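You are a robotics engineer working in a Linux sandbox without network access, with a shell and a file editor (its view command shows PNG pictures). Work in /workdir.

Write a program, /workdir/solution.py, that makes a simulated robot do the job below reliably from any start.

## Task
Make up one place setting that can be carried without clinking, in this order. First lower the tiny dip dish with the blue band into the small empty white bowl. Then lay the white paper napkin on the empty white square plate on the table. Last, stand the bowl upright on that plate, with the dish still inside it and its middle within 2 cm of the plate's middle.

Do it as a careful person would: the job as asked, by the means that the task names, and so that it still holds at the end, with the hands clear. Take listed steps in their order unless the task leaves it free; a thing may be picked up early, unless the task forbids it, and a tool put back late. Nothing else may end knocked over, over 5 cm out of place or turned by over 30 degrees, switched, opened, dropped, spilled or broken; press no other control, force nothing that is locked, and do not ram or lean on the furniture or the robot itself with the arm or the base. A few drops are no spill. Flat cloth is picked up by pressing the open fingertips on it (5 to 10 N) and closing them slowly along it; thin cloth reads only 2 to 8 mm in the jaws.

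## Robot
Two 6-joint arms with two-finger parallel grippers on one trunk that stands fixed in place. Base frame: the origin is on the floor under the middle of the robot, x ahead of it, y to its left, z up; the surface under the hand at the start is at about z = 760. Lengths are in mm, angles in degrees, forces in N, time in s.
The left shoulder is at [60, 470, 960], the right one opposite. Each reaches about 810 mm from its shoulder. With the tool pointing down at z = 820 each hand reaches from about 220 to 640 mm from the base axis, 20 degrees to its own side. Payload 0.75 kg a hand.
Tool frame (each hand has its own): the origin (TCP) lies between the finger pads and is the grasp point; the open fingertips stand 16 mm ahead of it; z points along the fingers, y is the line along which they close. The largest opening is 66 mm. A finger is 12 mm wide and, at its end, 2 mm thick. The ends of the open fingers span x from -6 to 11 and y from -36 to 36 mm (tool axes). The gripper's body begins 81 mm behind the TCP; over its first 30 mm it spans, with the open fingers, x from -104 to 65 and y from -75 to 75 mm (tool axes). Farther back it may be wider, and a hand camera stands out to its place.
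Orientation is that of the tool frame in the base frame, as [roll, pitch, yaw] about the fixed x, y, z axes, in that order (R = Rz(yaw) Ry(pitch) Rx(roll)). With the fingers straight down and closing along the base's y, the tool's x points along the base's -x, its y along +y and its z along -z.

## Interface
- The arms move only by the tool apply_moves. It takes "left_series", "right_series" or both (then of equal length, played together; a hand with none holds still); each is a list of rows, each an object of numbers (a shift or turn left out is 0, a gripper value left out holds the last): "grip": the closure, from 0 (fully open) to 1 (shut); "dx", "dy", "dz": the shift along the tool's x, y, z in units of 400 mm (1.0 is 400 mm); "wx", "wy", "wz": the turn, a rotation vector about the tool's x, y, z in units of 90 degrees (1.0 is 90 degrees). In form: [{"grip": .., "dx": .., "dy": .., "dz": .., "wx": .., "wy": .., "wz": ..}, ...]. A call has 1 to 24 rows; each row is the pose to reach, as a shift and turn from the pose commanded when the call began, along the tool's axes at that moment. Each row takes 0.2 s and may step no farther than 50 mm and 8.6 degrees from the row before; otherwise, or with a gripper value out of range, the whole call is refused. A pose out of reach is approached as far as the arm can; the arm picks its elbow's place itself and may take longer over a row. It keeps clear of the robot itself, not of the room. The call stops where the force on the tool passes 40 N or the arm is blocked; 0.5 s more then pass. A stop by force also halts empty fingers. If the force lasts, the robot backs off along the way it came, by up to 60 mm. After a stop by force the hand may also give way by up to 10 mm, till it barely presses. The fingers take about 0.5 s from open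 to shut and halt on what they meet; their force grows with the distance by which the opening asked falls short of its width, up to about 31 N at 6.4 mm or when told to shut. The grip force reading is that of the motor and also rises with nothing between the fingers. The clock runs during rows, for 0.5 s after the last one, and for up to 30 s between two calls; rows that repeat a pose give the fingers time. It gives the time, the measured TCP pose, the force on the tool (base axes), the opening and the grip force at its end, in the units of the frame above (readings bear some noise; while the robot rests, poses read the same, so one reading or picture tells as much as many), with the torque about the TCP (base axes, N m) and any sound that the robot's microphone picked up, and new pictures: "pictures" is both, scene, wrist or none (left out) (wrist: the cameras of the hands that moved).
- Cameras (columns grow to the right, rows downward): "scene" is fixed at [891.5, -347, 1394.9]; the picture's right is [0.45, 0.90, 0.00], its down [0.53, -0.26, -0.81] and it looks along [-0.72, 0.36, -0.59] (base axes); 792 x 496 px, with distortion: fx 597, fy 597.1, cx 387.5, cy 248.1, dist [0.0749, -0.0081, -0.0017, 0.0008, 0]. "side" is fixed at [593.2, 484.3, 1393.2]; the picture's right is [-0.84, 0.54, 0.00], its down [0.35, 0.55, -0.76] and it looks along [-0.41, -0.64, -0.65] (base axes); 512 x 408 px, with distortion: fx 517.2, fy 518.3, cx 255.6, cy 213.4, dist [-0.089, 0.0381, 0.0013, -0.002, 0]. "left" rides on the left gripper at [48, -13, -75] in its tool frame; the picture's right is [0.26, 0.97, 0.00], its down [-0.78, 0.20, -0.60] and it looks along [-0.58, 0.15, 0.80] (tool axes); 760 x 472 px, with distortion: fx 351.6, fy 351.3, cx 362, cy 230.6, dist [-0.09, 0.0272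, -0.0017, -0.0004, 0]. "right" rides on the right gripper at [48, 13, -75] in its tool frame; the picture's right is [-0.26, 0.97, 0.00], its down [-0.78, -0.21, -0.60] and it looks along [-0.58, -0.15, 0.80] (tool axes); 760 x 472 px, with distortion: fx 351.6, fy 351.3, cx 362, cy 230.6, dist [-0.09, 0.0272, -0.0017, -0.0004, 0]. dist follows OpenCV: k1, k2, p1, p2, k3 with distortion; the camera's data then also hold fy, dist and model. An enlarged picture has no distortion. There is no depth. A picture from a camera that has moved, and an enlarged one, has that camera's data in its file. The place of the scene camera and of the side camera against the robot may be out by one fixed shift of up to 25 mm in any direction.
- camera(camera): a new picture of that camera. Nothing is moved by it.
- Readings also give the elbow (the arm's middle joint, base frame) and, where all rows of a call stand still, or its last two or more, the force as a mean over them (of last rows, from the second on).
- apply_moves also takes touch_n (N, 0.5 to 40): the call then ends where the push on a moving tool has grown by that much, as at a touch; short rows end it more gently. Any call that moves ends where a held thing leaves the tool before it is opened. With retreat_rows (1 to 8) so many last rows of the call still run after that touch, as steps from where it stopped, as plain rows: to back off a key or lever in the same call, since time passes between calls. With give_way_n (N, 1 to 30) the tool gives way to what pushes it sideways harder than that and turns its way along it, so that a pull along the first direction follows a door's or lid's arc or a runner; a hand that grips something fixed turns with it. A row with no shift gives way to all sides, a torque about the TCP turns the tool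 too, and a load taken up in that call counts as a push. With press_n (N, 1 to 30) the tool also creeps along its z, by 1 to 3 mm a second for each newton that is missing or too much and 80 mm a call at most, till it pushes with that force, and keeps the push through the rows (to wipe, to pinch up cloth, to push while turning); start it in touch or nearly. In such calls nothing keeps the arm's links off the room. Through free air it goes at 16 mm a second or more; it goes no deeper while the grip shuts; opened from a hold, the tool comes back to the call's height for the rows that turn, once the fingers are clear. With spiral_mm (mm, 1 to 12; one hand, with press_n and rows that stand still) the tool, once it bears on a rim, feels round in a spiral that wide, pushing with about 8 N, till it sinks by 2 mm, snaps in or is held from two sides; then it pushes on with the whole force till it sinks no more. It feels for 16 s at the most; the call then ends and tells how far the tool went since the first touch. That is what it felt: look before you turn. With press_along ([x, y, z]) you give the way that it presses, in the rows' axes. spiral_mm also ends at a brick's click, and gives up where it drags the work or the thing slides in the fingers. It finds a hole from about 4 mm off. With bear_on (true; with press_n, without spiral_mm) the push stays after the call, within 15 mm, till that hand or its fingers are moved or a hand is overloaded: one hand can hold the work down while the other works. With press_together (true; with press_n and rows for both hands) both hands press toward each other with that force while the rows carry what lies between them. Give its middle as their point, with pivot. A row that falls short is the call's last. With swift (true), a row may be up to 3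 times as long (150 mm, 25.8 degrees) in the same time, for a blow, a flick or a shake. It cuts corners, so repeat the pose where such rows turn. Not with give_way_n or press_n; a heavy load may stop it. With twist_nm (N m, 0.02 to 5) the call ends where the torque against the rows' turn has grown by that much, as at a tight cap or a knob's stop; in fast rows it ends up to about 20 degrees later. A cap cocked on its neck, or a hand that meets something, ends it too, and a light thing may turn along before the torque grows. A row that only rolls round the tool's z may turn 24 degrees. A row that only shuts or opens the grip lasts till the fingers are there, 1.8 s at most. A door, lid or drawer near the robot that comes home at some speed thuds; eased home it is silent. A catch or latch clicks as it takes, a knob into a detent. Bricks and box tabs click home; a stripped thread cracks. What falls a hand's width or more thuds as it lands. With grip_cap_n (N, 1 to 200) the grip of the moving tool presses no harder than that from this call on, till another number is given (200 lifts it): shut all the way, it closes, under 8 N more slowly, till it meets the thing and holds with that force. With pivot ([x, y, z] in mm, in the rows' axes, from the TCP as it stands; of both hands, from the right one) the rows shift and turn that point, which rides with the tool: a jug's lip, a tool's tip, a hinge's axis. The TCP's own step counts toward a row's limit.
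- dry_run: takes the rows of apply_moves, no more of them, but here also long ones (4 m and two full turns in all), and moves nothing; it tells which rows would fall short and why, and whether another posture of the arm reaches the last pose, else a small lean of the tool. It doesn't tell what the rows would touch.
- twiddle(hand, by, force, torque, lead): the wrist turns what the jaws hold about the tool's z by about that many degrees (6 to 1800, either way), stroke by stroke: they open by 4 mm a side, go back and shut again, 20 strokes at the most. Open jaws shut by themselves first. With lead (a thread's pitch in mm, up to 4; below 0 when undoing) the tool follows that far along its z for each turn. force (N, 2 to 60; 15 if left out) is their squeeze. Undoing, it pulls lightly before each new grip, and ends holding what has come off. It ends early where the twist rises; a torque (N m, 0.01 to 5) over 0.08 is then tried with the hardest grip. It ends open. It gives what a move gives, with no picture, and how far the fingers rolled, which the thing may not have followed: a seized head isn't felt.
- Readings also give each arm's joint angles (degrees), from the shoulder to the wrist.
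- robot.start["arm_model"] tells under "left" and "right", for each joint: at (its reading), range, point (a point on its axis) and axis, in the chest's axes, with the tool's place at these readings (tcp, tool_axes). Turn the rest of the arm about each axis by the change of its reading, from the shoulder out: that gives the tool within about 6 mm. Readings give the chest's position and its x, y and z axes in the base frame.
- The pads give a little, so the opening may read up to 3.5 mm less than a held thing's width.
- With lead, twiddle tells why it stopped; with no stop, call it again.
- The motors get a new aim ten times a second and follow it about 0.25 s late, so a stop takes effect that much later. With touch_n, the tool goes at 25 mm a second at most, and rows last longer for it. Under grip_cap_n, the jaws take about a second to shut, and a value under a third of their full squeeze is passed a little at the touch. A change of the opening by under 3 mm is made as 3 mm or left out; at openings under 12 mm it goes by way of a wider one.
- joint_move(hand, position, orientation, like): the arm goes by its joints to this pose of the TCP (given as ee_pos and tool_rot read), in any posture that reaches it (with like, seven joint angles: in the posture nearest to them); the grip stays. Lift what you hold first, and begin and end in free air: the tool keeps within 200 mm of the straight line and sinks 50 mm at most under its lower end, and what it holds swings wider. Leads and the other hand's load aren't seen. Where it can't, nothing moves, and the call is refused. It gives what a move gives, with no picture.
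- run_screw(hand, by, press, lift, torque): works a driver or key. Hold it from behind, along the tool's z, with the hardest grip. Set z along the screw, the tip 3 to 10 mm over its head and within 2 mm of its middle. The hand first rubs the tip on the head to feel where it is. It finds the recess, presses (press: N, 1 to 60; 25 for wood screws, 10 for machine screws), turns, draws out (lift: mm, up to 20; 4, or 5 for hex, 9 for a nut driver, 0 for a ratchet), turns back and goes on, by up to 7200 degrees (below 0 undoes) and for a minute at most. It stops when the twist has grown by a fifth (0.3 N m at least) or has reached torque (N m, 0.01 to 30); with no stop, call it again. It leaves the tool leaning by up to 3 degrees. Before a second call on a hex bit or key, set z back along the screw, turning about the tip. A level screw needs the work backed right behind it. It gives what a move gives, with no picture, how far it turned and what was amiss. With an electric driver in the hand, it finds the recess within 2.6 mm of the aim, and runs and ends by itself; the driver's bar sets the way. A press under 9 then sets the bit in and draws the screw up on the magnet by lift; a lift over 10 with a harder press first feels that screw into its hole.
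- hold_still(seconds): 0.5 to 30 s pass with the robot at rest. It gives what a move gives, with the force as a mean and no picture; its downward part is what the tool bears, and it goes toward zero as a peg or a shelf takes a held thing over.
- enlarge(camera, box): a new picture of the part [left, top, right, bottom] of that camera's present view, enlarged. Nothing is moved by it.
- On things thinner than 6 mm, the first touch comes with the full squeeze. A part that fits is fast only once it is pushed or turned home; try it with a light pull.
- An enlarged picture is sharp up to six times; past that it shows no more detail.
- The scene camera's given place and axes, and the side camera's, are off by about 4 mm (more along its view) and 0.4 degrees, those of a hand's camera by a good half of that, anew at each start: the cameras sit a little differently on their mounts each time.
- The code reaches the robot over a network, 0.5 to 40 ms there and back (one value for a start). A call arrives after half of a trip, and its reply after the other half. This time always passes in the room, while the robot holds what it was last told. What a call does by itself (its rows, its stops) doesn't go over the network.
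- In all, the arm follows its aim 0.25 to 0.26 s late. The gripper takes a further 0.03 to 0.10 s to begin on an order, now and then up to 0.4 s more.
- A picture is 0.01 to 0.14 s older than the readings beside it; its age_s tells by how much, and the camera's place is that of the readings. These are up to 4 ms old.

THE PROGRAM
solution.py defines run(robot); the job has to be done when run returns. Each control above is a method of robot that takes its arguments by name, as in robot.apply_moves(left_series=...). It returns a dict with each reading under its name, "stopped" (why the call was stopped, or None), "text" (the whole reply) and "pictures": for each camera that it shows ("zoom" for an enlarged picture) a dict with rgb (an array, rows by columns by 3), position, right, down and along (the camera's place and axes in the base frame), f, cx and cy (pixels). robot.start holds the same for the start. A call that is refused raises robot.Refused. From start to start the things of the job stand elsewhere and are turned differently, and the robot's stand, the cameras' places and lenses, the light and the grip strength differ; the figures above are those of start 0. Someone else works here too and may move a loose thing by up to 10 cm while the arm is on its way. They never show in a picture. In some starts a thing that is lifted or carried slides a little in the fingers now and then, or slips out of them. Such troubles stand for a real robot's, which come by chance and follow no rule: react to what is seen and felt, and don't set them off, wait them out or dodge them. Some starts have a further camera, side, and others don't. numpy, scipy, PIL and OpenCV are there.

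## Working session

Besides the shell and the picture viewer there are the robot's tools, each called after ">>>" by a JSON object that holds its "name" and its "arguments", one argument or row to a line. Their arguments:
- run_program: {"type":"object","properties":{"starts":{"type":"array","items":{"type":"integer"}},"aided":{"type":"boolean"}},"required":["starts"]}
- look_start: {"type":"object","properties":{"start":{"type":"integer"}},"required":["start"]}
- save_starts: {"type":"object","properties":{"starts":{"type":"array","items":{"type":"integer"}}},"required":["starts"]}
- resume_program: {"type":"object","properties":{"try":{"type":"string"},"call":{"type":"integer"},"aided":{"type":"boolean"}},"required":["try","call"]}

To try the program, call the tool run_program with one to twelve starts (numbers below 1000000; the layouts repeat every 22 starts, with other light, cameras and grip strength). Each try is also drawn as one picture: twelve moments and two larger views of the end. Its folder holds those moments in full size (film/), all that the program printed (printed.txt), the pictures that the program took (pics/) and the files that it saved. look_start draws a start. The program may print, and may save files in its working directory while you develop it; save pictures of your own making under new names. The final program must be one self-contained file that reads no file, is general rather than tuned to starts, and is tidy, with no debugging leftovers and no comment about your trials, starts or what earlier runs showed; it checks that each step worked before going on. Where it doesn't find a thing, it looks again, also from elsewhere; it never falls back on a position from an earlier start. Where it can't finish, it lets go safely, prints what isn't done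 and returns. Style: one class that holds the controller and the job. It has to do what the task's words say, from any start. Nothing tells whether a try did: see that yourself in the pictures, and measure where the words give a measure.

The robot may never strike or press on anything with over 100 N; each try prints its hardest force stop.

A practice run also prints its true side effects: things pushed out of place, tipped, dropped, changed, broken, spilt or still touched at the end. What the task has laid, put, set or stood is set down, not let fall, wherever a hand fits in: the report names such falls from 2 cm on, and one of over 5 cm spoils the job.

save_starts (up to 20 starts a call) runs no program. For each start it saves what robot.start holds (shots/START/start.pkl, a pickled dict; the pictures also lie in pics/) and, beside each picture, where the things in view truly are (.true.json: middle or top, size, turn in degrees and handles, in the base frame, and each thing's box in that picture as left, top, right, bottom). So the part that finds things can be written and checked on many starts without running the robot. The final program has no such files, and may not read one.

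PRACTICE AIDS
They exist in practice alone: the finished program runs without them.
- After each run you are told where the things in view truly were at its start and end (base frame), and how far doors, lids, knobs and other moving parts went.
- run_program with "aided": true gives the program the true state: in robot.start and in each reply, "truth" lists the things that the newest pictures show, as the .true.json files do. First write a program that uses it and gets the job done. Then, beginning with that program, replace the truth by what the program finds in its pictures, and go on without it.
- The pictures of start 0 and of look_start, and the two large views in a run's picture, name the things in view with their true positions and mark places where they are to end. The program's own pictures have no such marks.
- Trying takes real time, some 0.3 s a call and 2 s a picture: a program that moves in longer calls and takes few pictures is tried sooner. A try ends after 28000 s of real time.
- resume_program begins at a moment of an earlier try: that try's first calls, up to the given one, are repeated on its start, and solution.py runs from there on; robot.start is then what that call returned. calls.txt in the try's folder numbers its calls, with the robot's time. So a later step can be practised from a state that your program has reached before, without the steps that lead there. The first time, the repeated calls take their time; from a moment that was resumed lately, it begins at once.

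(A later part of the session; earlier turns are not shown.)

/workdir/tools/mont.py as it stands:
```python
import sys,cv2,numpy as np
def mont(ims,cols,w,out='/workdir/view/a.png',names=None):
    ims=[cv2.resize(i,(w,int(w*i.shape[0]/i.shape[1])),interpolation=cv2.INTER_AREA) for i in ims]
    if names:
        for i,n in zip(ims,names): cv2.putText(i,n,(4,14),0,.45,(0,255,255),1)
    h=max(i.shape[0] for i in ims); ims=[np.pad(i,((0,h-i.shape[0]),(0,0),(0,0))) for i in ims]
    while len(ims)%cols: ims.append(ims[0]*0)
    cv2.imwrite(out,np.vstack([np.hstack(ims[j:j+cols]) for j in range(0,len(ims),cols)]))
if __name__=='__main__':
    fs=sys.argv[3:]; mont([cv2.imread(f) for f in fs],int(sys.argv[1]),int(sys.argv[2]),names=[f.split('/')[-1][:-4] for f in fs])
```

View /workdir/runs/040_start203/film.png

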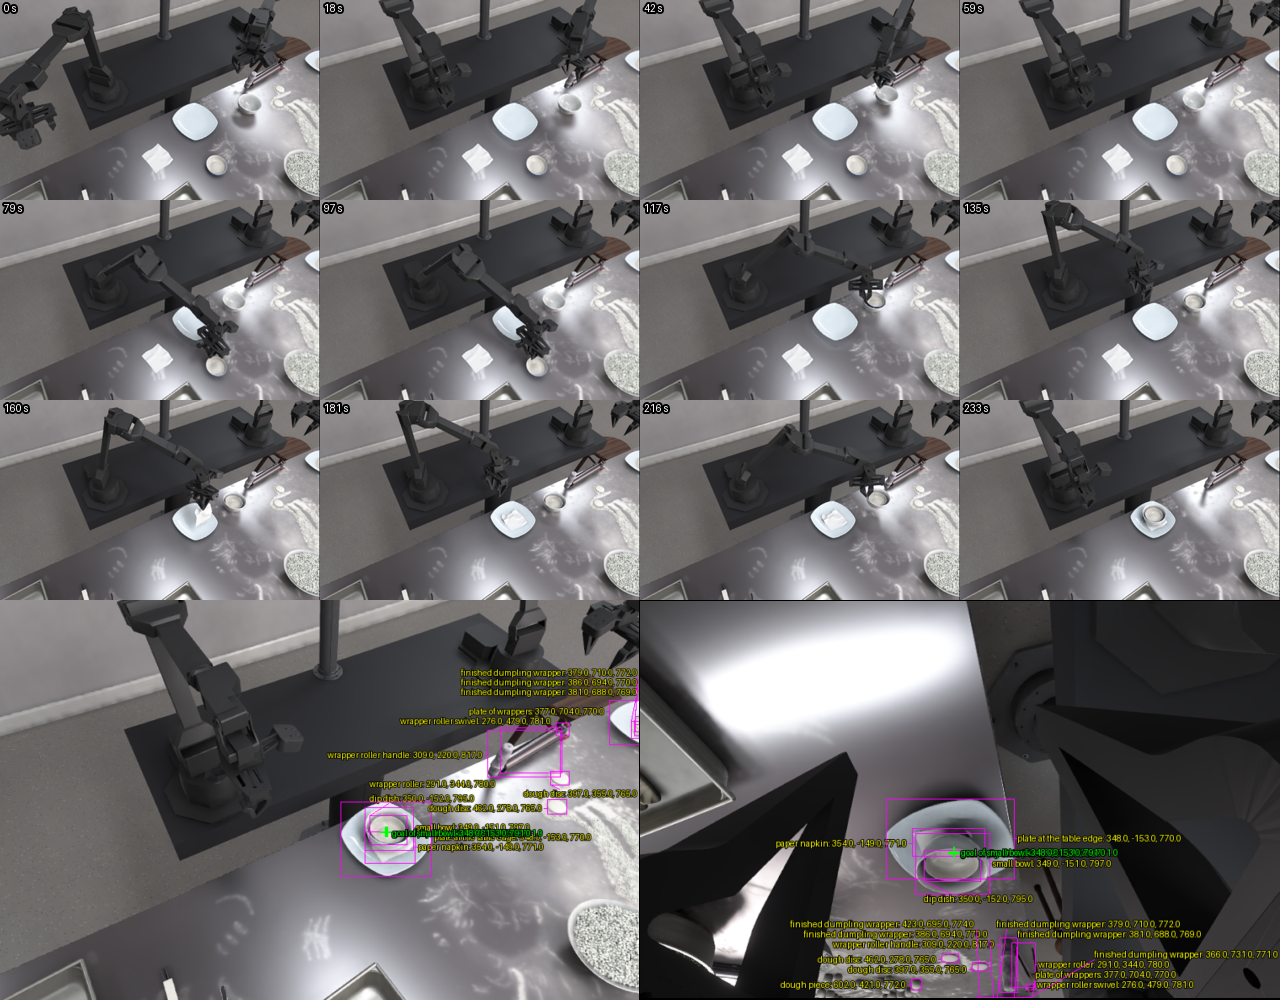

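```bash
cd /workdir; ls runs/040_start203 runs/040_start203/film; ls runs/040_start203/pics | head -200 | grep -v json | tr '\n' ' '; cut -c1-150 runs/040_start203/calls.txt | sed -n 1,20p
```

```text
runs/040_start203:
calls.txt
film
film.png
pics
printed.txt
solution.py

runs/040_start203/film:
00_0s.png
01_18s.png
02_42s.png
03_59s.png
04_79s.png
05_97s.png
06_117s.png
07_135s.png
08_160s.png
09_181s.png
10_216s.png
11_233s.png
000_left.png 000_right.png 000_scene.png 000_side.png 006_scene.png 007_side.png 010_left.png 012_left.png 014_left.png 018_left.png 025_left.png 028_left.png 031_left.png 035_left.png 048_right.png 049_scene.png 050_side.png 052_right.png 054_right.png 058_right.png 062_right.png 074_right.png 075_scene.png 076_side.png 078_right.png 080_right.png 085_right.png 090_right.png 091_scene.png 093_right.png 094_scene.png 095_side.png 097_right.png 099_right.png 108_left.png 112_right.png 113_scene.png 114_side.png 116_right.png 118_right.png 127_scene.png 130_scene.png 133_scene.png 141_right.png 143_right.png 144_scene.png 145_side.png 147_right.png 149_right.png 152_right.png 160_right.png 161_scene.png 162_side.png 164_right.png 166_right.png 169_right.png 173_right.png 174_scene.png 176_right.png 177_scene.png 181_scene.png 186_right.png 1 0.9 s joint_move
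2 4.9 s apply_moves
3 5.6 s joint_move
4 10.2 s apply_moves
5 10.2 s camera
6 10.2 s camera
7 18.2 s apply_moves
8 18.2 s camera
9 20.3 s apply_moves
10 20.3 s camera
11 22.0 s apply_moves
12 22.0 s camera
13 23.5 s apply_moves
14 25.2 s apply_moves
15 25.2 s camera
16 28.1 s apply_moves
17 29.4 s apply_moves
18 31.2 s apply_moves
19 31.9 s joint_move
20 33.0 s apply_moves
```

>>> {"name": "run_program", "arguments": {
  "starts": [211,212,213,214,215,216,217,218,219,220,221,222]
}}

```text
start 211: the program ran to its end; ended at 142 s after 95 calls; force stops 0; side effects: none; picture: runs/041_start211/film.png
truly, at the start (base frame, mm): dip dish middle [579.0, -174.0, 775.0], turned -103.0 degrees; small bowl middle [449.0, 17.0, 788.0], turned -103.0 degrees; paper napkin middle [390.0, -440.0, 761.0], its own corners [[329.0, -405.0, 760.0], [349.0, -497.0, 760.0], [445.0, -479.0, 760.0], [427.0, -386.0, 761.0]], 100% lying open; plate at the table edge middle [391.0, -186.0, 770.0], turned -163.0 degrees; wrapper roller handle middle [259.0, 170.0, 817.0], turned to -0.0 degrees (shut 0.0, open 30.0); dough disc middle [412.0, 228.0, 765.0]; wrapper roller middle [241.0, 294.0, 780.0], turned to 0.0 degrees (shut 0.0, open 360.0); dough disc middle [347.0, 305.0, 765.0]; flour bowl middle [727.0, 33.0, 790.0], turned -90.0 degrees
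truly, at the end (base frame, mm): dip dish middle [381.0, -189.0, 795.0], turned -116.0 degrees; small bowl middle [381.0, -189.0, 797.0], turned -142.0 degrees; paper napkin middle [393.0, -182.0, 773.0], its own corners [[329.0, -165.0, 781.0], [364.0, -228.0, 786.0], [448.0, -217.0, 776.0], [421.0, -127.0, 783.0]], 91% lying open; plate at the table edge middle [387.0, -188.0, 770.0], turned -163.0 degrees; wrapper roller swivel middle [226.0, 429.0, 781.0], turned to 0.0 degrees (shut 0.0, open 360.0); wrapper roller middle [241.0, 294.0, 780.0], turned to 0.0 degrees (shut 0.0, open 360.0); dough disc middle [347.0, 305.0, 765.0]; finished dumpling wrapper middle [331.0, 638.0, 769.0], its own corners [[302.0, 668.0, 769.0], [303.0, 610.0, 769.0], [361.0, 608.0, 770.0], [360.0, 667.0, 769.0]], 100% lying open; finished dumpling wrapper middle [336.0, 644.0, 770.0], its own corners [[308.0, 673.0, 770.0], [308.0, 617.0, 770.0], [365.0, 615.0, 770.0], [364.0, 672.0, 771.0]], 100% lying open; plate of wrappers middle [327.0, 654.0, 770.0], turned -88.0 degrees; finished dumpling wrapper middle [329.0, 660.0, 772.0], its own corners [[298.0, 691.0, 770.0], [298.0, 630.0, 772.0], [361.0, 628.0, 771.0], [360.0, 690.0, 772.0]], 100% lying open; finished dumpling wrapper middle [373.0, 645.0, 774.0], its own corners [[346.0, 673.0, 776.0], [345.0, 618.0, 773.0], [404.0, 622.0, 776.0], [401.0, 673.0, 775.0]], 100% lying open; finished dumpling wrapper middle [316.0, 681.0, 771.0], its own corners [[288.0, 710.0, 772.0], [285.0, 652.0, 770.0], [347.0, 656.0, 772.0], [346.0, 709.0, 771.0]], 100% lying open; wrapper roller handle middle [259.0, 170.0, 817.0], turned to -0.0 degrees (shut 0.0, open 30.0); dough disc middle [412.0, 228.0, 765.0]; finished dumpling wrapper middle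 [358.0, 701.0, 772.0], its own corners [[331.0, 731.0, 775.0], [331.0, 669.0, 770.0], [388.0, 676.0, 771.0], [388.0, 728.0, 779.0]], 100% lying open
truly, parts that move: wrapper roller handle turns from 0 (shut) to 30 (open) degrees: -0 at the start, -0 to -0 on the way, -0 at the end; wrapper roller turns from 0 (shut) to 360 (open) degrees: 0 at the start, 0 to 0 on the way, 0 at the end; wrapper roller swivel turns from 0 (shut) to 360 (open) degrees: 0 at the start, 0 to 0 on the way, 0 at the end

start 212: the program ran to its end; ended at 136 s after 92 calls; force stops 0; side effects: none; picture: runs/041_start212/film.png
truly, at the start (base frame, mm): dip dish middle [661.0, -161.0, 775.0], turned -14.0 degrees; small bowl middle [406.0, 1.0, 788.0], turned -82.0 degrees; paper napkin middle [390.0, -440.0, 761.0], its own corners [[329.0, -405.0, 760.0], [349.0, -497.0, 760.0], [445.0, -479.0, 760.0], [427.0, -386.0, 761.0]], 100% lying open; plate at the table edge middle [415.0, -214.0, 770.0], turned -178.0 degrees; wrapper roller handle middle [258.0, 170.0, 817.0], turned to -0.0 degrees (shut 0.0, open 30.0); dough disc middle [412.0, 228.0, 765.0]; wrapper roller middle [241.0, 294.0, 780.0], turned to 0.0 degrees (shut 0.0, open 360.0); dough disc middle [347.0, 305.0, 765.0]; dough piece middle [552.0, 371.0, 772.0]; flour bowl middle [727.0, 33.0, 790.0], turned -90.0 degrees
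truly, at the end (base frame, mm): dip dish middle [403.0, -212.0, 796.0], turned -68.0 degrees; small bowl middle [403.0, -211.0, 797.0], turned -139.0 degrees; paper napkin middle [404.0, -209.0, 771.0], its own corners [[353.0, -165.0, 772.0], [355.0, -246.0, 782.0], [444.0, -261.0, 770.0], [449.0, -167.0, 770.0]], 92% lying open; plate at the table edge middle [406.0, -215.0, 770.0], turned -180.0 degrees; wrapper roller swivel middle [226.0, 429.0, 781.0], turned to 0.0 degrees (shut 0.0, open 360.0); wrapper roller middle [241.0, 294.0, 780.0], turned to 0.0 degrees (shut 0.0, open 360.0); dough disc middle [347.0, 305.0, 765.0]; finished dumpling wrapper middle [331.0, 638.0, 769.0], its own corners [[302.0, 668.0, 769.0], [303.0, 610.0, 769.0], [361.0, 608.0, 770.0], [360.0, 667.0, 769.0]], 100% lying open; finished dumpling wrapper middle [336.0, 644.0, 770.0], its own corners [[307.0, 673.0, 770.0], [308.0, 617.0, 770.0], [364.0, 615.0, 770.0], [364.0, 672.0, 771.0]], 100% lying open; plate of wrappers middle [327.0, 654.0, 770.0], turned -88.0 degrees; finished dumpling wrapper middle [329.0, 660.0, 772.0], its own corners [[298.0, 691.0, 770.0], [298.0, 630.0, 772.0], [361.0, 628.0, 771.0], [360.0, 690.0, 772.0]], 100% lying open; finished dumpling wrapper middle [373.0, 646.0, 774.0], its own corners [[346.0, 674.0, 776.0], [345.0, 618.0, 773.0], [404.0, 622.0, 776.0], [401.0, 673.0, 775.0]], 100% lying open; finished dumpling wrapper middle [316.0, 681.0, 771.0], its own corners [[288.0, 710.0, 772.0], [285.0, 652.0, 770.0], [347.0, 656.0, 772.0], [346.0, 709.0, 771.0]], 100% lying open; wrapper roller handle middle [258.0, 170.0, 817.0], turned to -0.0 degrees (shut 0.0, open 30.0); finished dumpling wrapper middle [358.0, 701.0, 772.0], its own corners [[331.0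, 731.0, 775.0], [330.0, 669.0, 770.0], [388.0, 676.0, 771.0], [388.0, 728.0, 779.0]], 100% lying open; dough disc middle [412.0, 228.0, 765.0]
truly, parts that move: wrapper roller handle turns from 0 (shut) to 30 (open) degrees: -0 at the start, -0 to -0 on the way, -0 at the end; wrapper roller turns from 0 (shut) to 360 (open) degrees: 0 at the start, 0 to 0 on the way, 0 at the end; wrapper roller swivel turns from 0 (shut) to 360 (open) degrees: 0 at the start, 0 to 0 on the way, 0 at the end

start 213: the program ran to its end; ended at 137 s after 94 calls; force stops 0; side effects: none; picture: runs/041_start213/film.png
truly, at the start (base frame, mm): dip dish middle [533.0, 49.0, 775.0], turned 21.0 degrees; small bowl middle [321.0, 127.0, 788.0], turned 95.0 degrees; paper napkin middle [390.0, -340.0, 761.0], its own corners [[329.0, -305.0, 760.0], [349.0, -397.0, 760.0], [445.0, -379.0, 760.0], [427.0, -286.0, 761.0]], 100% lying open; plate at the table edge middle [396.0, -161.0, 770.0], turned -163.0 degrees; wrapper roller handle middle [259.0, 270.0, 817.0], turned to -0.0 degrees (shut 0.0, open 30.0); dough disc middle [412.0, 328.0, 765.0]; wrapper roller middle [241.0, 394.0, 780.0], turned to 0.0 degrees (shut 0.0, open 360.0); dough disc middle [347.0, 405.0, 765.0]
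truly, at the end (base frame, mm): dip dish middle [389.0, -161.0, 795.0], turned -10.0 degrees; small bowl middle [389.0, -161.0, 797.0], turned 16.0 degrees; paper napkin middle [397.0, -161.0, 772.0], its own corners [[334.0, -139.0, 770.0], [364.0, -209.0, 785.0], [451.0, -198.0, 774.0], [428.0, -107.0, 778.0]], 91% lying open; plate at the table edge middle [391.0, -163.0, 770.0], turned -164.0 degrees; wrapper roller middle [241.0, 394.0, 780.0], turned to 0.0 degrees (shut 0.0, open 360.0); wrapper roller swivel middle [226.0, 529.0, 781.0], turned to 0.0 degrees (shut 0.0, open 360.0); dough disc middle [347.0, 405.0, 765.0]; wrapper roller handle middle [259.0, 270.0, 817.0], turned to -0.0 degrees (shut 0.0, open 30.0); dough disc middle [412.0, 328.0, 765.0]; chopsticks middle [460.0, -660.0, 764.0], turned -2.0 degrees; dough piece middle [552.0, 471.0, 772.0]; teaspoon middle [500.0, -580.0, 767.0], turned -10.0 degrees; dough piece middle [566.0, 497.0, 773.0]; finished dumpling wrapper middle [331.0, 738.0, 769.0], its own corners [[302.0, 768.0, 769.0], [303.0, 710.0, 769.0], [361.0, 708.0, 770.0], [360.0, 767.0, 769.0]], 100% lying open; finished dumpling wrapper middle [336.0, 744.0, 770.0], its own corners [[308.0, 773.0, 770.0], [308.0, 717.0, 770.0], [365.0, 715.0, 770.0], [364.0, 772.0, 771.0]], 100% lying open; finished dumpling wrapper middle [373.0, 745.0, 774.0], its own corners [[346.0, 773.0, 776.0], [345.0, 718.0, 773.0], [404.0, 722.0, 776.0], [401.0, 773.0, 775.0]], 100% lying open
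truly, parts that move: wrapper roller handle turns from 0 (shut) to 30 (open) degrees: -0 at the start, -0 to -0 on the way, -0 at the end; wrapper roller turns from 0 (shut) to 360 (open) degrees: 0 at the start, 0 to 0 on the way, 0 at the end; wrapper roller swivel turns from 0 (shut) to 360 (open) degrees: 0 at the start, 0 to 0 on the way, 0 at the end

start 214: the program ran to its end; ended at 170 s after 117 calls; force stops 0; side effects: none; picture: runs/041_start214/film.png
truly, at the start (base frame, mm): dip dish middle [601.0, 98.0, 775.0], turned 24.0 degrees; small bowl middle [445.0, 108.0, 788.0], turned -27.0 degrees; paper napkin middle [440.0, -290.0, 761.0], its own corners [[379.0, -255.0, 760.0], [399.0, -347.0, 760.0], [495.0, -329.0, 760.0], [477.0, -236.0, 761.0]], 100% lying open; plate at the table edge middle [386.0, -115.0, 770.0], turned 2.0 degrees; wrapper roller handle middle [308.0, 320.0, 817.0], turned to -0.0 degrees (shut 0.0, open 30.0); dough disc middle [462.0, 378.0, 765.0]; wrapper roller middle [291.0, 444.0, 780.0], turned to 0.0 degrees (shut 0.0, open 360.0); dough disc middle [397.0, 455.0, 765.0]
truly, at the end (base frame, mm): dip dish middle [370.0, -126.0, 794.0], turned 10.0 degrees; small bowl middle [370.0, -126.0, 796.0], turned -93.0 degrees; paper napkin middle [442.0, -301.0, 763.0], its own corners [[425.0, -238.0, 762.0], [381.0, -307.0, 776.0], [452.0, -366.0, 760.0], [499.0, -287.0, 761.0]], 90% lying open; plate at the table edge middle [370.0, -126.0, 770.0], turned -3.0 degrees; wrapper roller middle [291.0, 444.0, 780.0], turned to 0.0 degrees (shut 0.0, open 360.0); wrapper roller handle middle [308.0, 320.0, 817.0], turned to -0.0 degrees (shut 0.0, open 30.0); wrapper roller swivel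 middle [276.0, 579.0, 781.0], turned to 0.0 degrees (shut 0.0, open 360.0); dough disc middle [397.0, 455.0, 765.0]; dough disc middle [462.0, 378.0, 765.0]; chopsticks middle [510.0, -610.0, 764.0], turned -2.0 degrees; teaspoon middle [550.0, -530.0, 767.0], turned -10.0 degrees; dough piece middle [602.0, 521.0, 772.0]; dough piece middle [616.0, 547.0, 773.0]; finished dumpling wrapper middle [381.0, 788.0, 769.0], its own corners [[352.0, 818.0, 769.0], [353.0, 760.0, 769.0], [411.0, 758.0, 770.0], [410.0, 817.0, 769.0]], 100% lying open; finished dumpling wrapper middle [386.0, 794.0, 770.0], its own corners [[357.0, 823.0, 770.0], [358.0, 767.0, 770.0], [414.0, 765.0, 770.0], [414.0, 822.0, 771.0]], 100% lying open; plate of wrappers middle [377.0, 804.0, 770.0], turned -88.0 degrees
truly, parts that move: wrapper roller handle turns from 0 (shut) to 30 (open) degrees: -0 at the start, -0 to -0 on the way, -0 at the end; wrapper roller turns from 0 (shut) to 360 (open) degrees: 0 at the start, 0 to 0 on the way, 0 at the end; wrapper roller swivel turns from 0 (shut) to 360 (open) degrees: 0 at the start, 0 to 0 on the way, 0 at the end
Setback: the bowl does not show in the fingers

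start 215: the program ran to its end; ended at 247 s after 171 calls; force stops 0; side effects: none; picture: runs/041_start215/film.png
truly, at the start (base frame, mm): dip dish middle [554.0, -151.0, 775.0], turned -87.0 degrees; small bowl middle [499.0, 101.0, 788.0], turned 27.0 degrees; paper napkin middle [390.0, -340.0, 761.0], its own corners [[329.0, -305.0, 760.0], [349.0, -397.0, 760.0], [445.0, -379.0, 760.0], [427.0, -286.0, 761.0]], 100% lying open; plate at the table edge middle [311.0, -145.0, 770.0], turned 123.0 degrees; wrapper roller handle middle [259.0, 270.0, 817.0], turned to -0.0 degrees (shut 0.0, open 30.0); dough disc middle [412.0, 328.0, 765.0]; wrapper roller middle [241.0, 394.0, 780.0], turned to 0.0 degrees (shut 0.0, open 360.0); dough disc middle [347.0, 405.0, 765.0]
truly, at the end (base frame, mm): dip dish middle [300.0, -155.0, 795.0], turned -91.0 degrees; small bowl middle [300.0, -155.0, 797.0], turned -14.0 degrees; paper napkin middle [309.0, -146.0, 772.0], its own corners [[246.0, -156.0, 780.0], [291.0, -196.0, 787.0], [375.0, -153.0, 776.0], [312.0, -83.0, 781.0]], 92% lying open; plate at the table edge middle [301.0, -153.0, 770.0], turned 122.0 degrees; wrapper roller middle [241.0, 394.0, 780.0], turned to 0.0 degrees (shut 0.0, open 360.0); wrapper roller swivel middle [226.0, 529.0, 781.0], turned to 0.0 degrees (shut 0.0, open 360.0); dough disc middle [347.0, 405.0, 765.0]; wrapper roller handle middle [259.0, 270.0, 817.0], turned to -0.0 degrees (shut 0.0, open 30.0); dough disc middle [412.0, 328.0, 765.0]; chopsticks middle [460.0, -660.0, 764.0], turned -2.0 degrees; dough piece middle [552.0, 471.0, 772.0]; teaspoon middle [500.0, -580.0, 767.0], turned -10.0 degrees; dough piece middle [566.0,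 497.0, 773.0]; finished dumpling wrapper middle [331.0, 738.0, 769.0], its own corners [[302.0, 768.0, 769.0], [303.0, 710.0, 769.0], [361.0, 708.0, 770.0], [360.0, 767.0, 769.0]], 100% lying open; finished dumpling wrapper middle [336.0, 744.0, 770.0], its own corners [[308.0, 773.0, 770.0], [308.0, 717.0, 770.0], [365.0, 715.0, 770.0], [364.0, 772.0, 771.0]], 100% lying open; finished dumpling wrapper middle [373.0, 745.0, 774.0], its own corners [[346.0, 773.0, 776.0], [345.0, 718.0, 773.0], [404.0, 722.0, 776.0], [401.0, 773.0, 775.0]], 100% lying open
truly, parts that move: wrapper roller handle turns from 0 (shut) to 30 (open) degrees: -0 at the start, -0 to -0 on the way, -0 at the end; wrapper roller turns from 0 (shut) to 360 (open) degrees: 0 at the start, 0 to 0 on the way, 0 at the end; wrapper roller swivel turns from 0 (shut) to 360 (open) degrees: 0 at the start, 0 to 0 on the way, 0 at the end
Setback: the bowl does not show in the fingers
Setback: the bowl does not show in the fingers
Setback: the bowl does not show in the fingers

start 216: the program ran to its end; ended at 139 s after 93 calls; force stops 0; side effects: none; picture: runs/041_start216/film.png
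truly, at the start (base frame, mm): dip dish middle [525.0, 28.0, 775.0], turned 125.0 degrees; small bowl middle [269.0, 39.0, 788.0], turned -15.0 degrees; paper napkin middle [390.0, -340.0, 761.0], its own corners [[329.0, -305.0, 760.0], [349.0, -397.0, 760.0], [445.0, -379.0, 760.0], [427.0, -286.0, 761.0]], 100% lying open; plate at the table edge middle [318.0, -164.0, 770.0], turned 165.0 degrees; wrapper roller handle middle [259.0, 270.0, 817.0], turned to -0.0 degrees (shut 0.0, open 30.0); dough disc middle [412.0, 328.0, 765.0]; wrapper roller middle [241.0, 394.0, 780.0], turned to 0.0 degrees (shut 0.0, open 360.0); dough disc middle [347.0, 405.0, 765.0]
truly, at the end (base frame, mm): dip dish middle [318.0, -178.0, 795.0], turned 116.0 degrees; small bowl middle [317.0, -178.0, 797.0], turned -62.0 degrees; paper napkin middle [321.0, -171.0, 772.0], its own corners [[284.0, -213.0, 792.0], [341.0, -225.0, 788.0], [380.0, -142.0, 773.0], [289.0, -116.0, 775.0]], 89% lying open; plate at the table edge middle [316.0, -177.0, 770.0], turned 164.0 degrees; wrapper roller middle [241.0, 394.0, 780.0], turned to 0.0 degrees (shut 0.0, open 360.0); wrapper roller swivel middle [226.0, 529.0, 781.0], turned to 0.0 degrees (shut 0.0, open 360.0); dough disc middle [347.0, 405.0, 765.0]; wrapper roller handle middle [259.0, 270.0, 817.0], turned to -0.0 degrees (shut 0.0, open 30.0); dough disc middle [412.0, 328.0, 765.0]; chopsticks middle [460.0, -660.0, 764.0], turned -2.0 degrees; dough piece middle [552.0, 471.0, 772.0]; teaspoon middle [500.0, -580.0, 767.0], turned -10.0 degrees; dough piece middle [566.0, 497.0, 773.0]; finished dumpling wrapper middle [331.0, 738.0, 769.0], its own corners [[302.0, 768.0, 769.0], [303.0, 710.0, 769.0], [361.0, 708.0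, 770.0], [360.0, 767.0, 769.0]], 100% lying open; finished dumpling wrapper middle [336.0, 744.0, 770.0], its own corners [[308.0, 773.0, 770.0], [308.0, 717.0, 770.0], [365.0, 715.0, 770.0], [364.0, 772.0, 771.0]], 100% lying open; finished dumpling wrapper middle [373.0, 745.0, 774.0], its own corners [[346.0, 773.0, 776.0], [345.0, 718.0, 773.0], [404.0, 722.0, 776.0], [401.0, 773.0, 775.0]], 100% lying open
truly, parts that move: wrapper roller handle turns from 0 (shut) to 30 (open) degrees: -0 at the start, -0 to -0 on the way, -0 at the end; wrapper roller turns from 0 (shut) to 360 (open) degrees: 0 at the start, 0 to 0 on the way, 0 at the end; wrapper roller swivel turns from 0 (shut) to 360 (open) degrees: 0 at the start, 0 to 0 on the way, 0 at the end

start 217: the program ran to its end; ended at 160 s after 111 calls; force stops 0; side effects: none; picture: runs/041_start217/film.png
truly, at the start (base frame, mm): dip dish middle [557.0, 16.0, 775.0], turned 35.0 degrees; small bowl middle [289.0, 0.0, 788.0], turned 69.0 degrees; paper napkin middle [390.0, -340.0, 761.0], its own corners [[329.0, -305.0, 760.0], [349.0, -397.0, 760.0], [445.0, -379.0, 760.0], [427.0, -286.0, 761.0]], 100% lying open; plate at the table edge middle [336.0, -177.0, 770.0], turned -1.0 degrees; finished dumpling wrapper middle [373.0, 745.0, 774.0], its own corners [[346.0, 773.0, 776.0], [345.0, 718.0, 773.0], [404.0, 722.0, 776.0], [401.0, 773.0, 775.0]], 100% lying open; finished dumpling wrapper middle [336.0, 744.0, 770.0], its own corners [[308.0, 773.0, 770.0], [308.0, 717.0, 770.0], [365.0, 715.0, 770.0], [364.0, 772.0, 771.0]], 100% lying open; finished dumpling wrapper middle [331.0, 738.0, 769.0], its own corners [[302.0, 768.0, 769.0], [303.0, 710.0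, 769.0], [361.0, 708.0, 770.0], [360.0, 767.0, 769.0]], 100% lying open; finished dumpling wrapper middle [329.0, 760.0, 772.0], its own corners [[298.0, 791.0, 770.0], [298.0, 730.0, 772.0], [361.0, 728.0, 771.0], [360.0, 790.0, 772.0]], 100% lying open; plate of wrappers middle [327.0, 754.0, 770.0], turned -88.0 degrees; finished dumpling wrapper middle [316.0, 781.0, 771.0], its own corners [[288.0, 810.0, 772.0], [285.0, 752.0, 770.0], [347.0, 756.0, 772.0], [346.0, 809.0, 771.0]], 100% lying open; finished dumpling wrapper middle [358.0, 801.0, 772.0], its own corners [[331.0, 831.0, 775.0], [331.0, 769.0, 770.0], [388.0, 776.0, 771.0], [388.0, 828.0, 779.0]], 100% lying open; dough piece middle [579.0, 749.0, 772.0]; dough piece middle [611.0, 681.0, 772.0]; dough piece middle [623.0, 646.0, 772.0]; dough piece middle [566.0, 497.0, 773.0]; dough piece middle [599.0, 532.0, 772.0]
truly, at the end (base frame, mm): dip dish middle [335.0, -191.0, 796.0], turned 3.0 degrees; small bowl middle [335.0, -191.0, 797.0], turned 64.0 degrees; paper napkin middle [330.0, -196.0, 772.0], its own corners [[307.0, -240.0, 770.0], [371.0, -223.0, 796.0], [356.0, -136.0, 774.0], [273.0, -178.0, 775.0]], 80% lying open; plate at the table edge middle [337.0, -190.0, 770.0], turned -1.0 degrees; wrapper roller middle [241.0, 394.0, 780.0], turned to 0.0 degrees (shut 0.0, open 360.0); wrapper roller swivel middle [226.0, 529.0, 781.0], turned to 0.0 degrees (shut 0.0, open 360.0); dough disc middle [347.0, 405.0, 765.0]; wrapper roller handle middle [259.0, 270.0, 817.0], turned to -0.0 degrees (shut 0.0, open 30.0); dough disc middle [412.0, 328.0, 765.0]; chopsticks middle [460.0, -660.0, 764.0], turned -2.0 degrees; dough piece middle [552.0, 471.0, 772.0]; teaspoon middle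 [500.0, -580.0, 767.0], turned -10.0 degrees; dough piece middle [566.0, 497.0, 773.0]; finished dumpling wrapper middle [373.0, 745.0, 774.0], its own corners [[346.0, 773.0, 776.0], [345.0, 718.0, 773.0], [404.0, 722.0, 776.0], [401.0, 773.0, 775.0]], 100% lying open; plate of wrappers middle [327.0, 754.0, 770.0], turned -88.0 degrees; dough piece middle [599.0, 532.0, 772.0]
truly, parts that move: wrapper roller turns from 0 (shut) to 360 (open) degrees: 0 at the start, 0 to 0 on the way, 0 at the end; wrapper roller handle turns from 0 (shut) to 30 (open) degrees: -0 at the start, -0 to -0 on the way, -0 at the end; wrapper roller swivel turns from 0 (shut) to 360 (open) degrees: 0 at the start, 0 to 0 on the way, 0 at the end
Setback: stopped in row 9 (left hand): the held thing left the tool; the commanded pose is now the measured one

start 218: the program ran to its end; ended at 151 s after 98 calls; force stops 0; side effects: none; picture: runs/041_start218/film.png
truly, at the start (base frame, mm): dip dish middle [588.0, -32.0, 775.0], turned 104.0 degrees; small bowl middle [354.0, 78.0, 788.0], turned 31.0 degrees; paper napkin middle [390.0, -340.0, 761.0], its own corners [[329.0, -305.0, 760.0], [349.0, -397.0, 760.0], [445.0, -379.0, 760.0], [427.0, -286.0, 761.0]], 100% lying open; plate at the table edge middle [324.0, -152.0, 770.0], turned 166.0 degrees; wrapper roller handle middle [259.0, 270.0, 817.0], turned to -0.0 degrees (shut 0.0, open 30.0); dough disc middle [412.0, 328.0, 765.0]; wrapper roller middle [241.0, 394.0, 780.0], turned to 0.0 degrees (shut 0.0, open 360.0); dough disc middle [347.0, 405.0, 765.0]; flour bowl middle [727.0, 133.0, 790.0], turned -90.0 degrees
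truly, at the end (base frame, mm): dip dish middle [323.0, -164.0, 795.0], turned 115.0 degrees; small bowl middle [323.0, -164.0, 797.0], turned 12.0 degrees; paper napkin middle [335.0, -154.0, 771.0], its own corners [[279.0, -193.0, 776.0], [360.0, -216.0, 782.0], [396.0, -126.0, 774.0], [305.0, -99.0, 771.0]], 99% lying open; plate at the table edge middle [323.0, -161.0, 770.0], turned 166.0 degrees; wrapper roller middle [241.0, 394.0, 780.0], turned to 0.0 degrees (shut 0.0, open 360.0); wrapper roller swivel middle [226.0, 529.0, 781.0], turned to 0.0 degrees (shut 0.0, open 360.0); dough disc middle [347.0, 405.0, 765.0]; wrapper roller handle middle [259.0, 270.0, 817.0], turned to -0.0 degrees (shut 0.0, open 30.0); dough disc middle [412.0, 328.0, 765.0]; chopsticks middle [460.0, -660.0, 764.0], turned -2.0 degrees; dough piece middle [552.0, 471.0, 772.0]; teaspoon middle [500.0, -580.0, 767.0], turned -10.0 degrees; dough piece middle [566.0, 497.0, 773.0]; finished dumpling wrapper middle [331.0, 738.0, 769.0], its own corners [[302.0, 768.0, 769.0], [303.0, 710.0, 769.0], [361.0, 708.0, 770.0], [360.0, 767.0, 769.0]], 100% lying open; finished dumpling wrapper middle [336.0, 744.0, 770.0], its own corners [[308.0, 773.0, 770.0], [308.0, 717.0, 770.0], [365.0, 715.0, 770.0], [364.0, 772.0, 771.0]], 100% lying open; finished dumpling wrapper middle [373.0, 745.0, 774.0], its own corners [[346.0, 773.0, 776.0], [345.0, 718.0, 773.0], [404.0, 722.0, 776.0], [401.0, 773.0, 775.0]], 100% lying open
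truly, parts that move: wrapper roller handle turns from 0 (shut) to 30 (open) degrees: -0 at the start, -0 to -0 on the way, -0 at the end; wrapper roller turns from 0 (shut) to 360 (open) degrees: 0 at the start, 0 to 0 on the way, 0 at the end; wrapper roller swivel turns from 0 (shut) to 360 (open) degrees: 0 at the start, 0 to 0 on the way, 0 at the end

start 219: the program ran to its end; ended at 203 s after 134 calls; force stops 0; side effects: none; picture: runs/041_start219/film.png
truly, at the start (base frame, mm): dip dish middle [601.0, -54.0, 775.0], turned -168.0 degrees; small bowl middle [365.0, 126.0, 788.0], turned -103.0 degrees; paper napkin middle [390.0, -340.0, 761.0], its own corners [[329.0, -305.0, 760.0], [349.0, -397.0, 760.0], [445.0, -379.0, 760.0], [427.0, -286.0, 761.0]], 100% lying open; plate at the table edge middle [337.0, -155.0, 770.0], turned -172.0 degrees; wrapper roller handle middle [258.0, 270.0, 817.0], turned to -0.0 degrees (shut 0.0, open 30.0); dough disc middle [412.0, 328.0, 765.0]; wrapper roller middle [241.0, 394.0, 780.0], turned to 0.0 degrees (shut 0.0, open 360.0); dough disc middle [347.0, 405.0, 765.0]
truly, at the end (base frame, mm): dip dish middle [321.0, -155.0, 795.0], turned 86.0 degrees; small bowl middle [321.0, -154.0, 797.0], turned 140.0 degrees; paper napkin middle [326.0, -150.0, 771.0], its own corners [[271.0, -118.0, 770.0], [290.0, -190.0, 791.0], [378.0, -191.0, 771.0], [362.0, -97.0, 772.0]], 90% lying open; plate at the table edge middle [323.0, -156.0, 770.0], turned -171.0 degrees; wrapper roller middle [241.0, 394.0, 780.0], turned to 0.0 degrees (shut 0.0, open 360.0); wrapper roller swivel middle [226.0, 529.0, 781.0], turned to 0.0 degrees (shut 0.0, open 360.0); dough disc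 middle [347.0, 405.0, 765.0]; wrapper roller handle middle [258.0, 270.0, 817.0], turned to -0.0 degrees (shut 0.0, open 30.0); dough disc middle [412.0, 328.0, 765.0]; chopsticks middle [460.0, -660.0, 764.0], turned -2.0 degrees; dough piece middle [552.0, 471.0, 772.0]; teaspoon middle [500.0, -580.0, 767.0], turned -10.0 degrees; dough piece middle [566.0, 497.0, 773.0]; finished dumpling wrapper middle [331.0, 738.0, 769.0], its own corners [[302.0, 768.0, 769.0], [303.0, 710.0, 769.0], [361.0, 708.0, 770.0], [360.0, 767.0, 769.0]], 100% lying open; finished dumpling wrapper middle [336.0, 744.0, 770.0], its own corners [[307.0, 773.0, 770.0], [308.0, 717.0, 770.0], [364.0, 715.0, 770.0], [364.0, 772.0, 771.0]], 100% lying open; finished dumpling wrapper middle [373.0, 746.0, 774.0], its own corners [[346.0, 774.0, 776.0], [345.0, 718.0, 773.0], [404.0, 722.0, 776.0], [401.0, 773.0, 775.0]], 100% lying open
truly, parts that move: wrapper roller handle turns from 0 (shut) to 30 (open) degrees: -0 at the start, -0 to -0 on the way, -0 at the end; wrapper roller turns from 0 (shut) to 360 (open) degrees: 0 at the start, 0 to 0 on the way, 0 at the end; wrapper roller swivel turns from 0 (shut) to 360 (open) degrees: 0 at the start, 0 to 0 on the way, 0 at the end
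Setback: the bowl does not show in the fingers
Setback: stopped in row 15 (right hand): the held thing left the tool; the commanded pose is now the measured one

start 220: the program ran to its end; ended at 141 s after 94 calls; force stops 0; side effects: none; picture: runs/041_start220/film.png
truly, at the start (base frame, mm): dip dish middle [514.0, 39.0, 775.0], turned -154.0 degrees; small bowl middle [364.0, 113.0, 788.0], turned -164.0 degrees; paper napkin middle [390.0, -340.0, 761.0], its own corners [[329.0, -305.0, 760.0], [349.0, -397.0, 760.0], [445.0, -379.0, 760.0], [427.0, -286.0, 761.0]], 100% lying open; plate at the table edge middle [335.0, -156.0, 770.0], turned 84.0 degrees; wrapper roller handle middle [259.0, 270.0, 817.0], turned to -0.0 degrees (shut 0.0, open 30.0); dough disc middle [412.0, 328.0, 765.0]; wrapper roller middle [241.0, 394.0, 780.0], turned to 0.0 degrees (shut 0.0, open 360.0); dough disc middle [347.0, 405.0, 765.0]
truly, at the end (base frame, mm): dip dish middle [342.0, -165.0, 795.0], turned 165.0 degrees; small bowl middle [342.0, -165.0, 797.0], turned 113.0 degrees; paper napkin middle [354.0, -157.0, 772.0], its own corners [[311.0, -199.0, 783.0], [369.0, -199.0, 791.0], [412.0, -127.0, 776.0], [320.0, -105.0, 776.0]], 86% lying open; plate at the table edge middle [336.0, -167.0, 770.0], turned 81.0 degrees; wrapper roller middle [241.0, 394.0, 780.0], turned to 0.0 degrees (shut 0.0, open 360.0); wrapper roller swivel middle [226.0, 529.0, 781.0], turned to 0.0 degrees (shut 0.0, open 360.0); dough disc middle [347.0, 405.0, 765.0]; wrapper roller handle middle [259.0, 270.0, 817.0], turned to -0.0 degrees (shut 0.0, open 30.0); dough disc middle [412.0, 328.0, 765.0]; chopsticks middle [460.0, -660.0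, 764.0], turned -2.0 degrees; dough piece middle [552.0, 471.0, 772.0]; teaspoon middle [500.0, -580.0, 767.0], turned -10.0 degrees; dough piece middle [566.0, 497.0, 773.0]; finished dumpling wrapper middle [331.0, 738.0, 769.0], its own corners [[302.0, 768.0, 769.0], [303.0, 710.0, 769.0], [361.0, 708.0, 770.0], [360.0, 767.0, 769.0]], 100% lying open; finished dumpling wrapper middle [336.0, 744.0, 770.0], its own corners [[308.0, 773.0, 770.0], [308.0, 717.0, 770.0], [365.0, 715.0, 770.0], [364.0, 772.0, 771.0]], 100% lying open; finished dumpling wrapper middle [373.0, 745.0, 774.0], its own corners [[346.0, 773.0, 776.0], [345.0, 718.0, 773.0], [404.0, 722.0, 776.0], [401.0, 773.0, 775.0]], 100% lying open
truly, parts that move: wrapper roller handle turns from 0 (shut) to 30 (open) degrees: -0 at the start, -0 to -0 on the way, -0 at the end; wrapper roller turns from 0 (shut) to 360 (open) degrees: 0 at the start, 0 to 0 on the way, 0 at the end; wrapper roller swivel turns from 0 (shut) to 360 (open) degrees: 0 at the start, 0 to 0 on the way, 0 at the end

start 221: the program ran to its end; ended at 187 s after 120 calls; force stops 0; side effects: none; picture: runs/041_start221/film.png
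truly, at the start (base frame, mm): dip dish middle [662.0, -168.0, 775.0], turned 108.0 degrees; small bowl middle [433.0, 80.0, 788.0], turned 146.0 degrees; paper napkin middle [440.0, -390.0, 761.0], its own corners [[379.0, -355.0, 760.0], [399.0, -447.0, 760.0], [495.0, -429.0, 760.0], [477.0, -336.0, 761.0]], 100% lying open; plate at the table edge middle [420.0, -200.0, 770.0], turned -90.0 degrees; wrapper roller handle middle [308.0, 220.0, 817.0], turned to -0.0 degrees (shut 0.0, open 30.0); wrapper roller middle [291.0, 344.0, 780.0], turned to 0.0 degrees (shut 0.0, open 360.0); dough disc middle [462.0, 278.0, 765.0]; dough disc middle [397.0, 355.0, 765.0]
truly, at the end (base frame, mm): dip dish middle [408.0, -201.0, 795.0], turned 116.0 degrees; small bowl middle [408.0, -200.0, 797.0], turned 140.0 degrees; paper napkin middle [417.0, -190.0, 771.0], its own corners [[362.0, -150.0, 773.0], [371.0, -230.0, 783.0], [463.0, -238.0, 772.0], [458.0, -145.0, 773.0]], 94% lying open; plate at the table edge middle [405.0, -200.0, 770.0], turned -91.0 degrees; wrapper roller swivel middle [276.0, 479.0, 781.0], turned to 0.0 degrees (shut 0.0, open 360.0); wrapper roller middle [291.0, 344.0, 780.0], turned to 0.0 degrees (shut 0.0, open 360.0); dough disc middle [397.0, 355.0, 765.0]; wrapper roller handle middle [308.0, 220.0, 817.0], turned to -0.0 degrees (shut 0.0, open 30.0); finished dumpling wrapper middle [381.0, 688.0, 769.0], its own corners [[352.0, 718.0, 769.0], [353.0, 660.0, 769.0], [411.0, 658.0, 770.0], [410.0, 717.0, 769.0]], 100% lying open; dough disc middle [462.0, 278.0, 765.0]; finished dumpling wrapper middle [386.0, 694.0, 770.0], its own corners [[357.0, 723.0, 770.0], [358.0, 667.0, 770.0], [414.0, 665.0, 770.0], [414.0, 722.0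, 771.0]], 100% lying open; plate of wrappers middle [377.0, 704.0, 770.0], turned -88.0 degrees; finished dumpling wrapper middle [379.0, 710.0, 772.0], its own corners [[348.0, 741.0, 770.0], [348.0, 680.0, 772.0], [411.0, 678.0, 771.0], [410.0, 740.0, 772.0]], 100% lying open; finished dumpling wrapper middle [423.0, 696.0, 774.0], its own corners [[396.0, 724.0, 776.0], [395.0, 668.0, 773.0], [454.0, 672.0, 776.0], [451.0, 723.0, 775.0]], 100% lying open; finished dumpling wrapper middle [366.0, 731.0, 771.0], its own corners [[338.0, 760.0, 772.0], [335.0, 702.0, 770.0], [397.0, 706.0, 772.0], [396.0, 759.0, 771.0]], 100% lying open; dough piece middle [602.0, 421.0, 772.0]
truly, parts that move: wrapper roller handle turns from 0 (shut) to 30 (open) degrees: -0 at the start, -0 to -0 on the way, -0 at the end; wrapper roller turns from 0 (shut) to 360 (open) degrees: 0 at the start, 0 to 0 on the way, 0 at the end; wrapper roller swivel turns from 0 (shut) to 360 (open) degrees: 0 at the start, 0 to 0 on the way, 0 at the end

start 222: the program ran to its end; ended at 162 s after 119 calls; force stops 0; side effects: none; picture: runs/041_start222/film.png
truly, at the start (base frame, mm): dip dish middle [556.0, 144.0, 775.0], turned -7.0 degrees; small bowl middle [355.0, 161.0, 788.0], turned 150.0 degrees; paper napkin middle [440.0, -240.0, 761.0], its own corners [[379.0, -205.0, 760.0], [399.0, -297.0, 760.0], [495.0, -279.0, 760.0], [477.0, -186.0, 761.0]], 100% lying open; plate at the table edge middle [398.0, -68.0, 770.0], turned -171.0 degrees; wrapper roller handle middle [308.0, 370.0, 817.0], turned to -0.0 degrees (shut 0.0, open 30.0)
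truly, at the end (base frame, mm): dip dish middle [384.0, -71.0, 795.0], turned -43.0 degrees; small bowl middle [384.0, -72.0, 797.0], turned 87.0 degrees; paper napkin middle [396.0, -75.0, 771.0], its own corners [[347.0, -36.0, 785.0], [348.0, -114.0, 789.0], [441.0, -125.0, 773.0], [440.0, -31.0, 771.0]], 95% lying open; plate at the table edge middle [386.0, -71.0, 770.0], turned -171.0 degrees; wrapper roller handle middle [308.0, 370.0, 817.0], turned to -0.0 degrees (shut 0.0, open 30.0); wrapper roller middle [291.0, 494.0, 780.0], turned to 0.0 degrees (shut 0.0, open 360.0); dough disc middle [397.0, 505.0, 765.0]; wrapper roller swivel middle [276.0, 629.0, 781.0], turned to 0.0 degrees (shut 0.0, open 360.0); dough disc middle [462.0, 428.0, 765.0]; chopsticks middle [510.0, -560.0, 764.0], turned -2.0 degrees; teaspoon middle [550.0, -480.0, 767.0], turned -10.0 degrees; dough piece middle [602.0, 571.0, 772.0]
truly, parts that move: wrapper roller handle turns from 0 (shut) to 30 (open) degrees: -0 at the start, -0 to -0 on the way, -0 at the end; wrapper roller turns from 0 (shut) to 360 (open) degrees: 0 at the start, 0 to 0 on the way, 0 at the end; wrapper roller swivel turns from 0 (shut) to 360 (open) degrees: 0 at the start, 0 to 0 on the way, 0 at the end
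```

View /workdir/runs/041_start214/film.png

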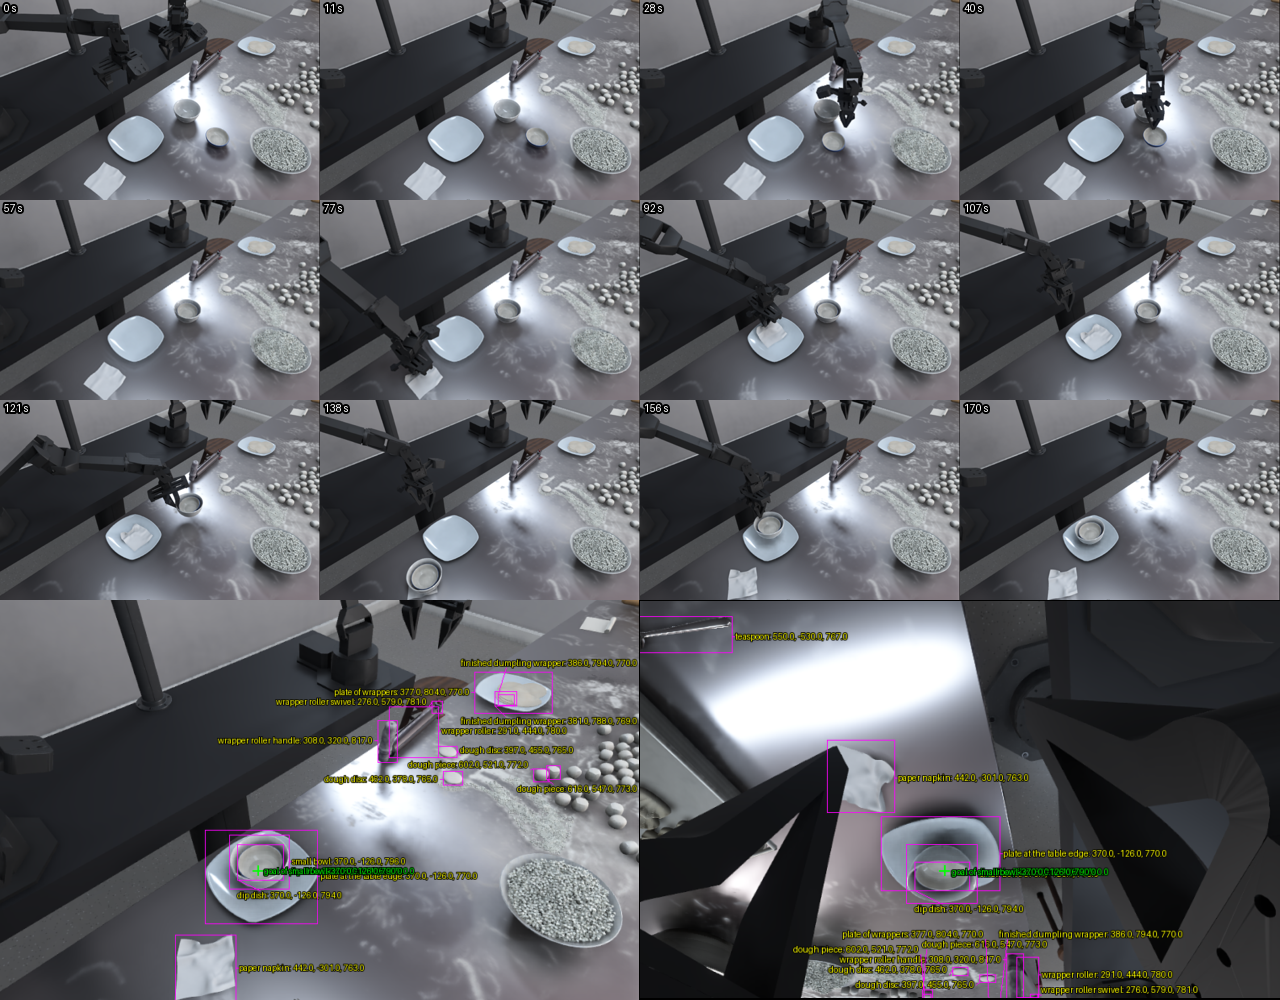

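```bash
cd /workdir && ls runs/041_start214/pics | grep -v json | tr '\n' ' '; cut -c1-150 runs/041_start214/calls.txt | awk '{printf "%s:%s:%s ", $1,$2,substr($4,1,3)}'
```

```text
000_left.png 000_right.png 000_scene.png 000_side.png 007_scene.png 008_side.png 011_left.png 012_scene.png 013_side.png 015_left.png 017_left.png 020_left.png 022_left.png 026_left.png 030_left.png 031_scene.png 032_side.png 034_left.png 037_left.png 044_left.png 048_right.png 049_scene.png 050_side.png 052_right.png 054_right.png 063_scene.png 066_scene.png 070_scene.png 078_right.png 081_right.png 082_scene.png 083_side.png 085_right.png 087_right.png 091_right.png 095_right.png 096_scene.png 098_right.png 108_right.png 109_scene.png 110_side.png 112_right.png 114_right.png 119_right.png 122_right.png 123_scene.png 125_right.png 126_scene.png 130_scene.png 135_right.png 1:0.9:joi 2:5.5:app 3:6.2:joi 4:10.8:app 5:10.8:cam 6:10.9:cam 7:21.1:app 8:21.2:cam 9:21.6:cam 10:21.8:cam 11:24.1:app 12:24.1:cam 13:26.0:app 14:26.0:cam 15:28.1:app 16:28.2:cam 17:30.1:app 18:30.1:cam 19:31.8:app 20:33.5:app 21:33.5:cam 22:37.5:app 23:39.2:app 24:39.3:cam 25:39.6:cam 26:39.8:cam 27:42.9:app 28:42.9:cam 29:45.9:app 30:45.9:cam 31:48.1:app 32:49.4:app 33:51.5:app 34:52.7:app 35:54.0:app 36:54.0:cam 37:57.3:app 38:60.1:app 39:60.1:cam 40:60.4:cam 41:60.7:cam 42:63.0:app 43:63.0:cam 44:65.3:app 45:65.3:cam 46:66.9:app 47:68.4:app 48:71.4:app 49:77.2:app 50:78.1:app 51:81.7:app 52:81.7:cam 53:82.6:joi 54:85.5:app 55:85.5:cam 56:91.1:app 57:91.8:app 58:91.8:cam 59:93.4:app 60:96.3:app 61:100.3:app 62:103.0:app 63:103.8:joi 64:105.1:app 65:105.1:cam 66:106.4:app 67:106.4:cam 68:106.8:cam 69:107.1:cam 70:109.6:app 71:109.6:cam 72:111.9:app 73:111.9:cam 74:113.4:app 75:115.2:app 76:115.2:cam 77:118.8:app 78:120.5:app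 79:120.5:cam 80:120.8:cam 81:124.2:app 82:124.2:cam 83:127.5:app 84:129.7:app 85:131.2:app 86:132.8:app 87:134.9:app 88:135.6:joi 89:137.4:app 90:137.4:cam 91:137.8:cam 92:138.0:cam 93:139.9:app 94:140.0:cam 95:142.2:app 96:142.2:cam 97:143.8:app 98:145.0:app 99:146.8:app 100:146.8:cam 101:150.6:app 102:152.3:app 103:152.4:cam 104:152.7:cam 105:155.8:app 106:155.8:cam 107:156.1:cam 108:157.6:app 109:159.1:app 110:161.5:app 111:161.5:cam 112:163.1:app 113:165.2:app 114:166.0:joi 115:167.3:app 116:167.3:cam 117:170.4:app 
```

```bash
cd /workdir && P=runs/041_start214/pics; python3 tools/mont.py 3 520 $P/091_right.png $P/095_right.png $P/096_scene.png $P/098_right.png $P/108_right.png $P/109_scene.png
```

```text
(no output)
```

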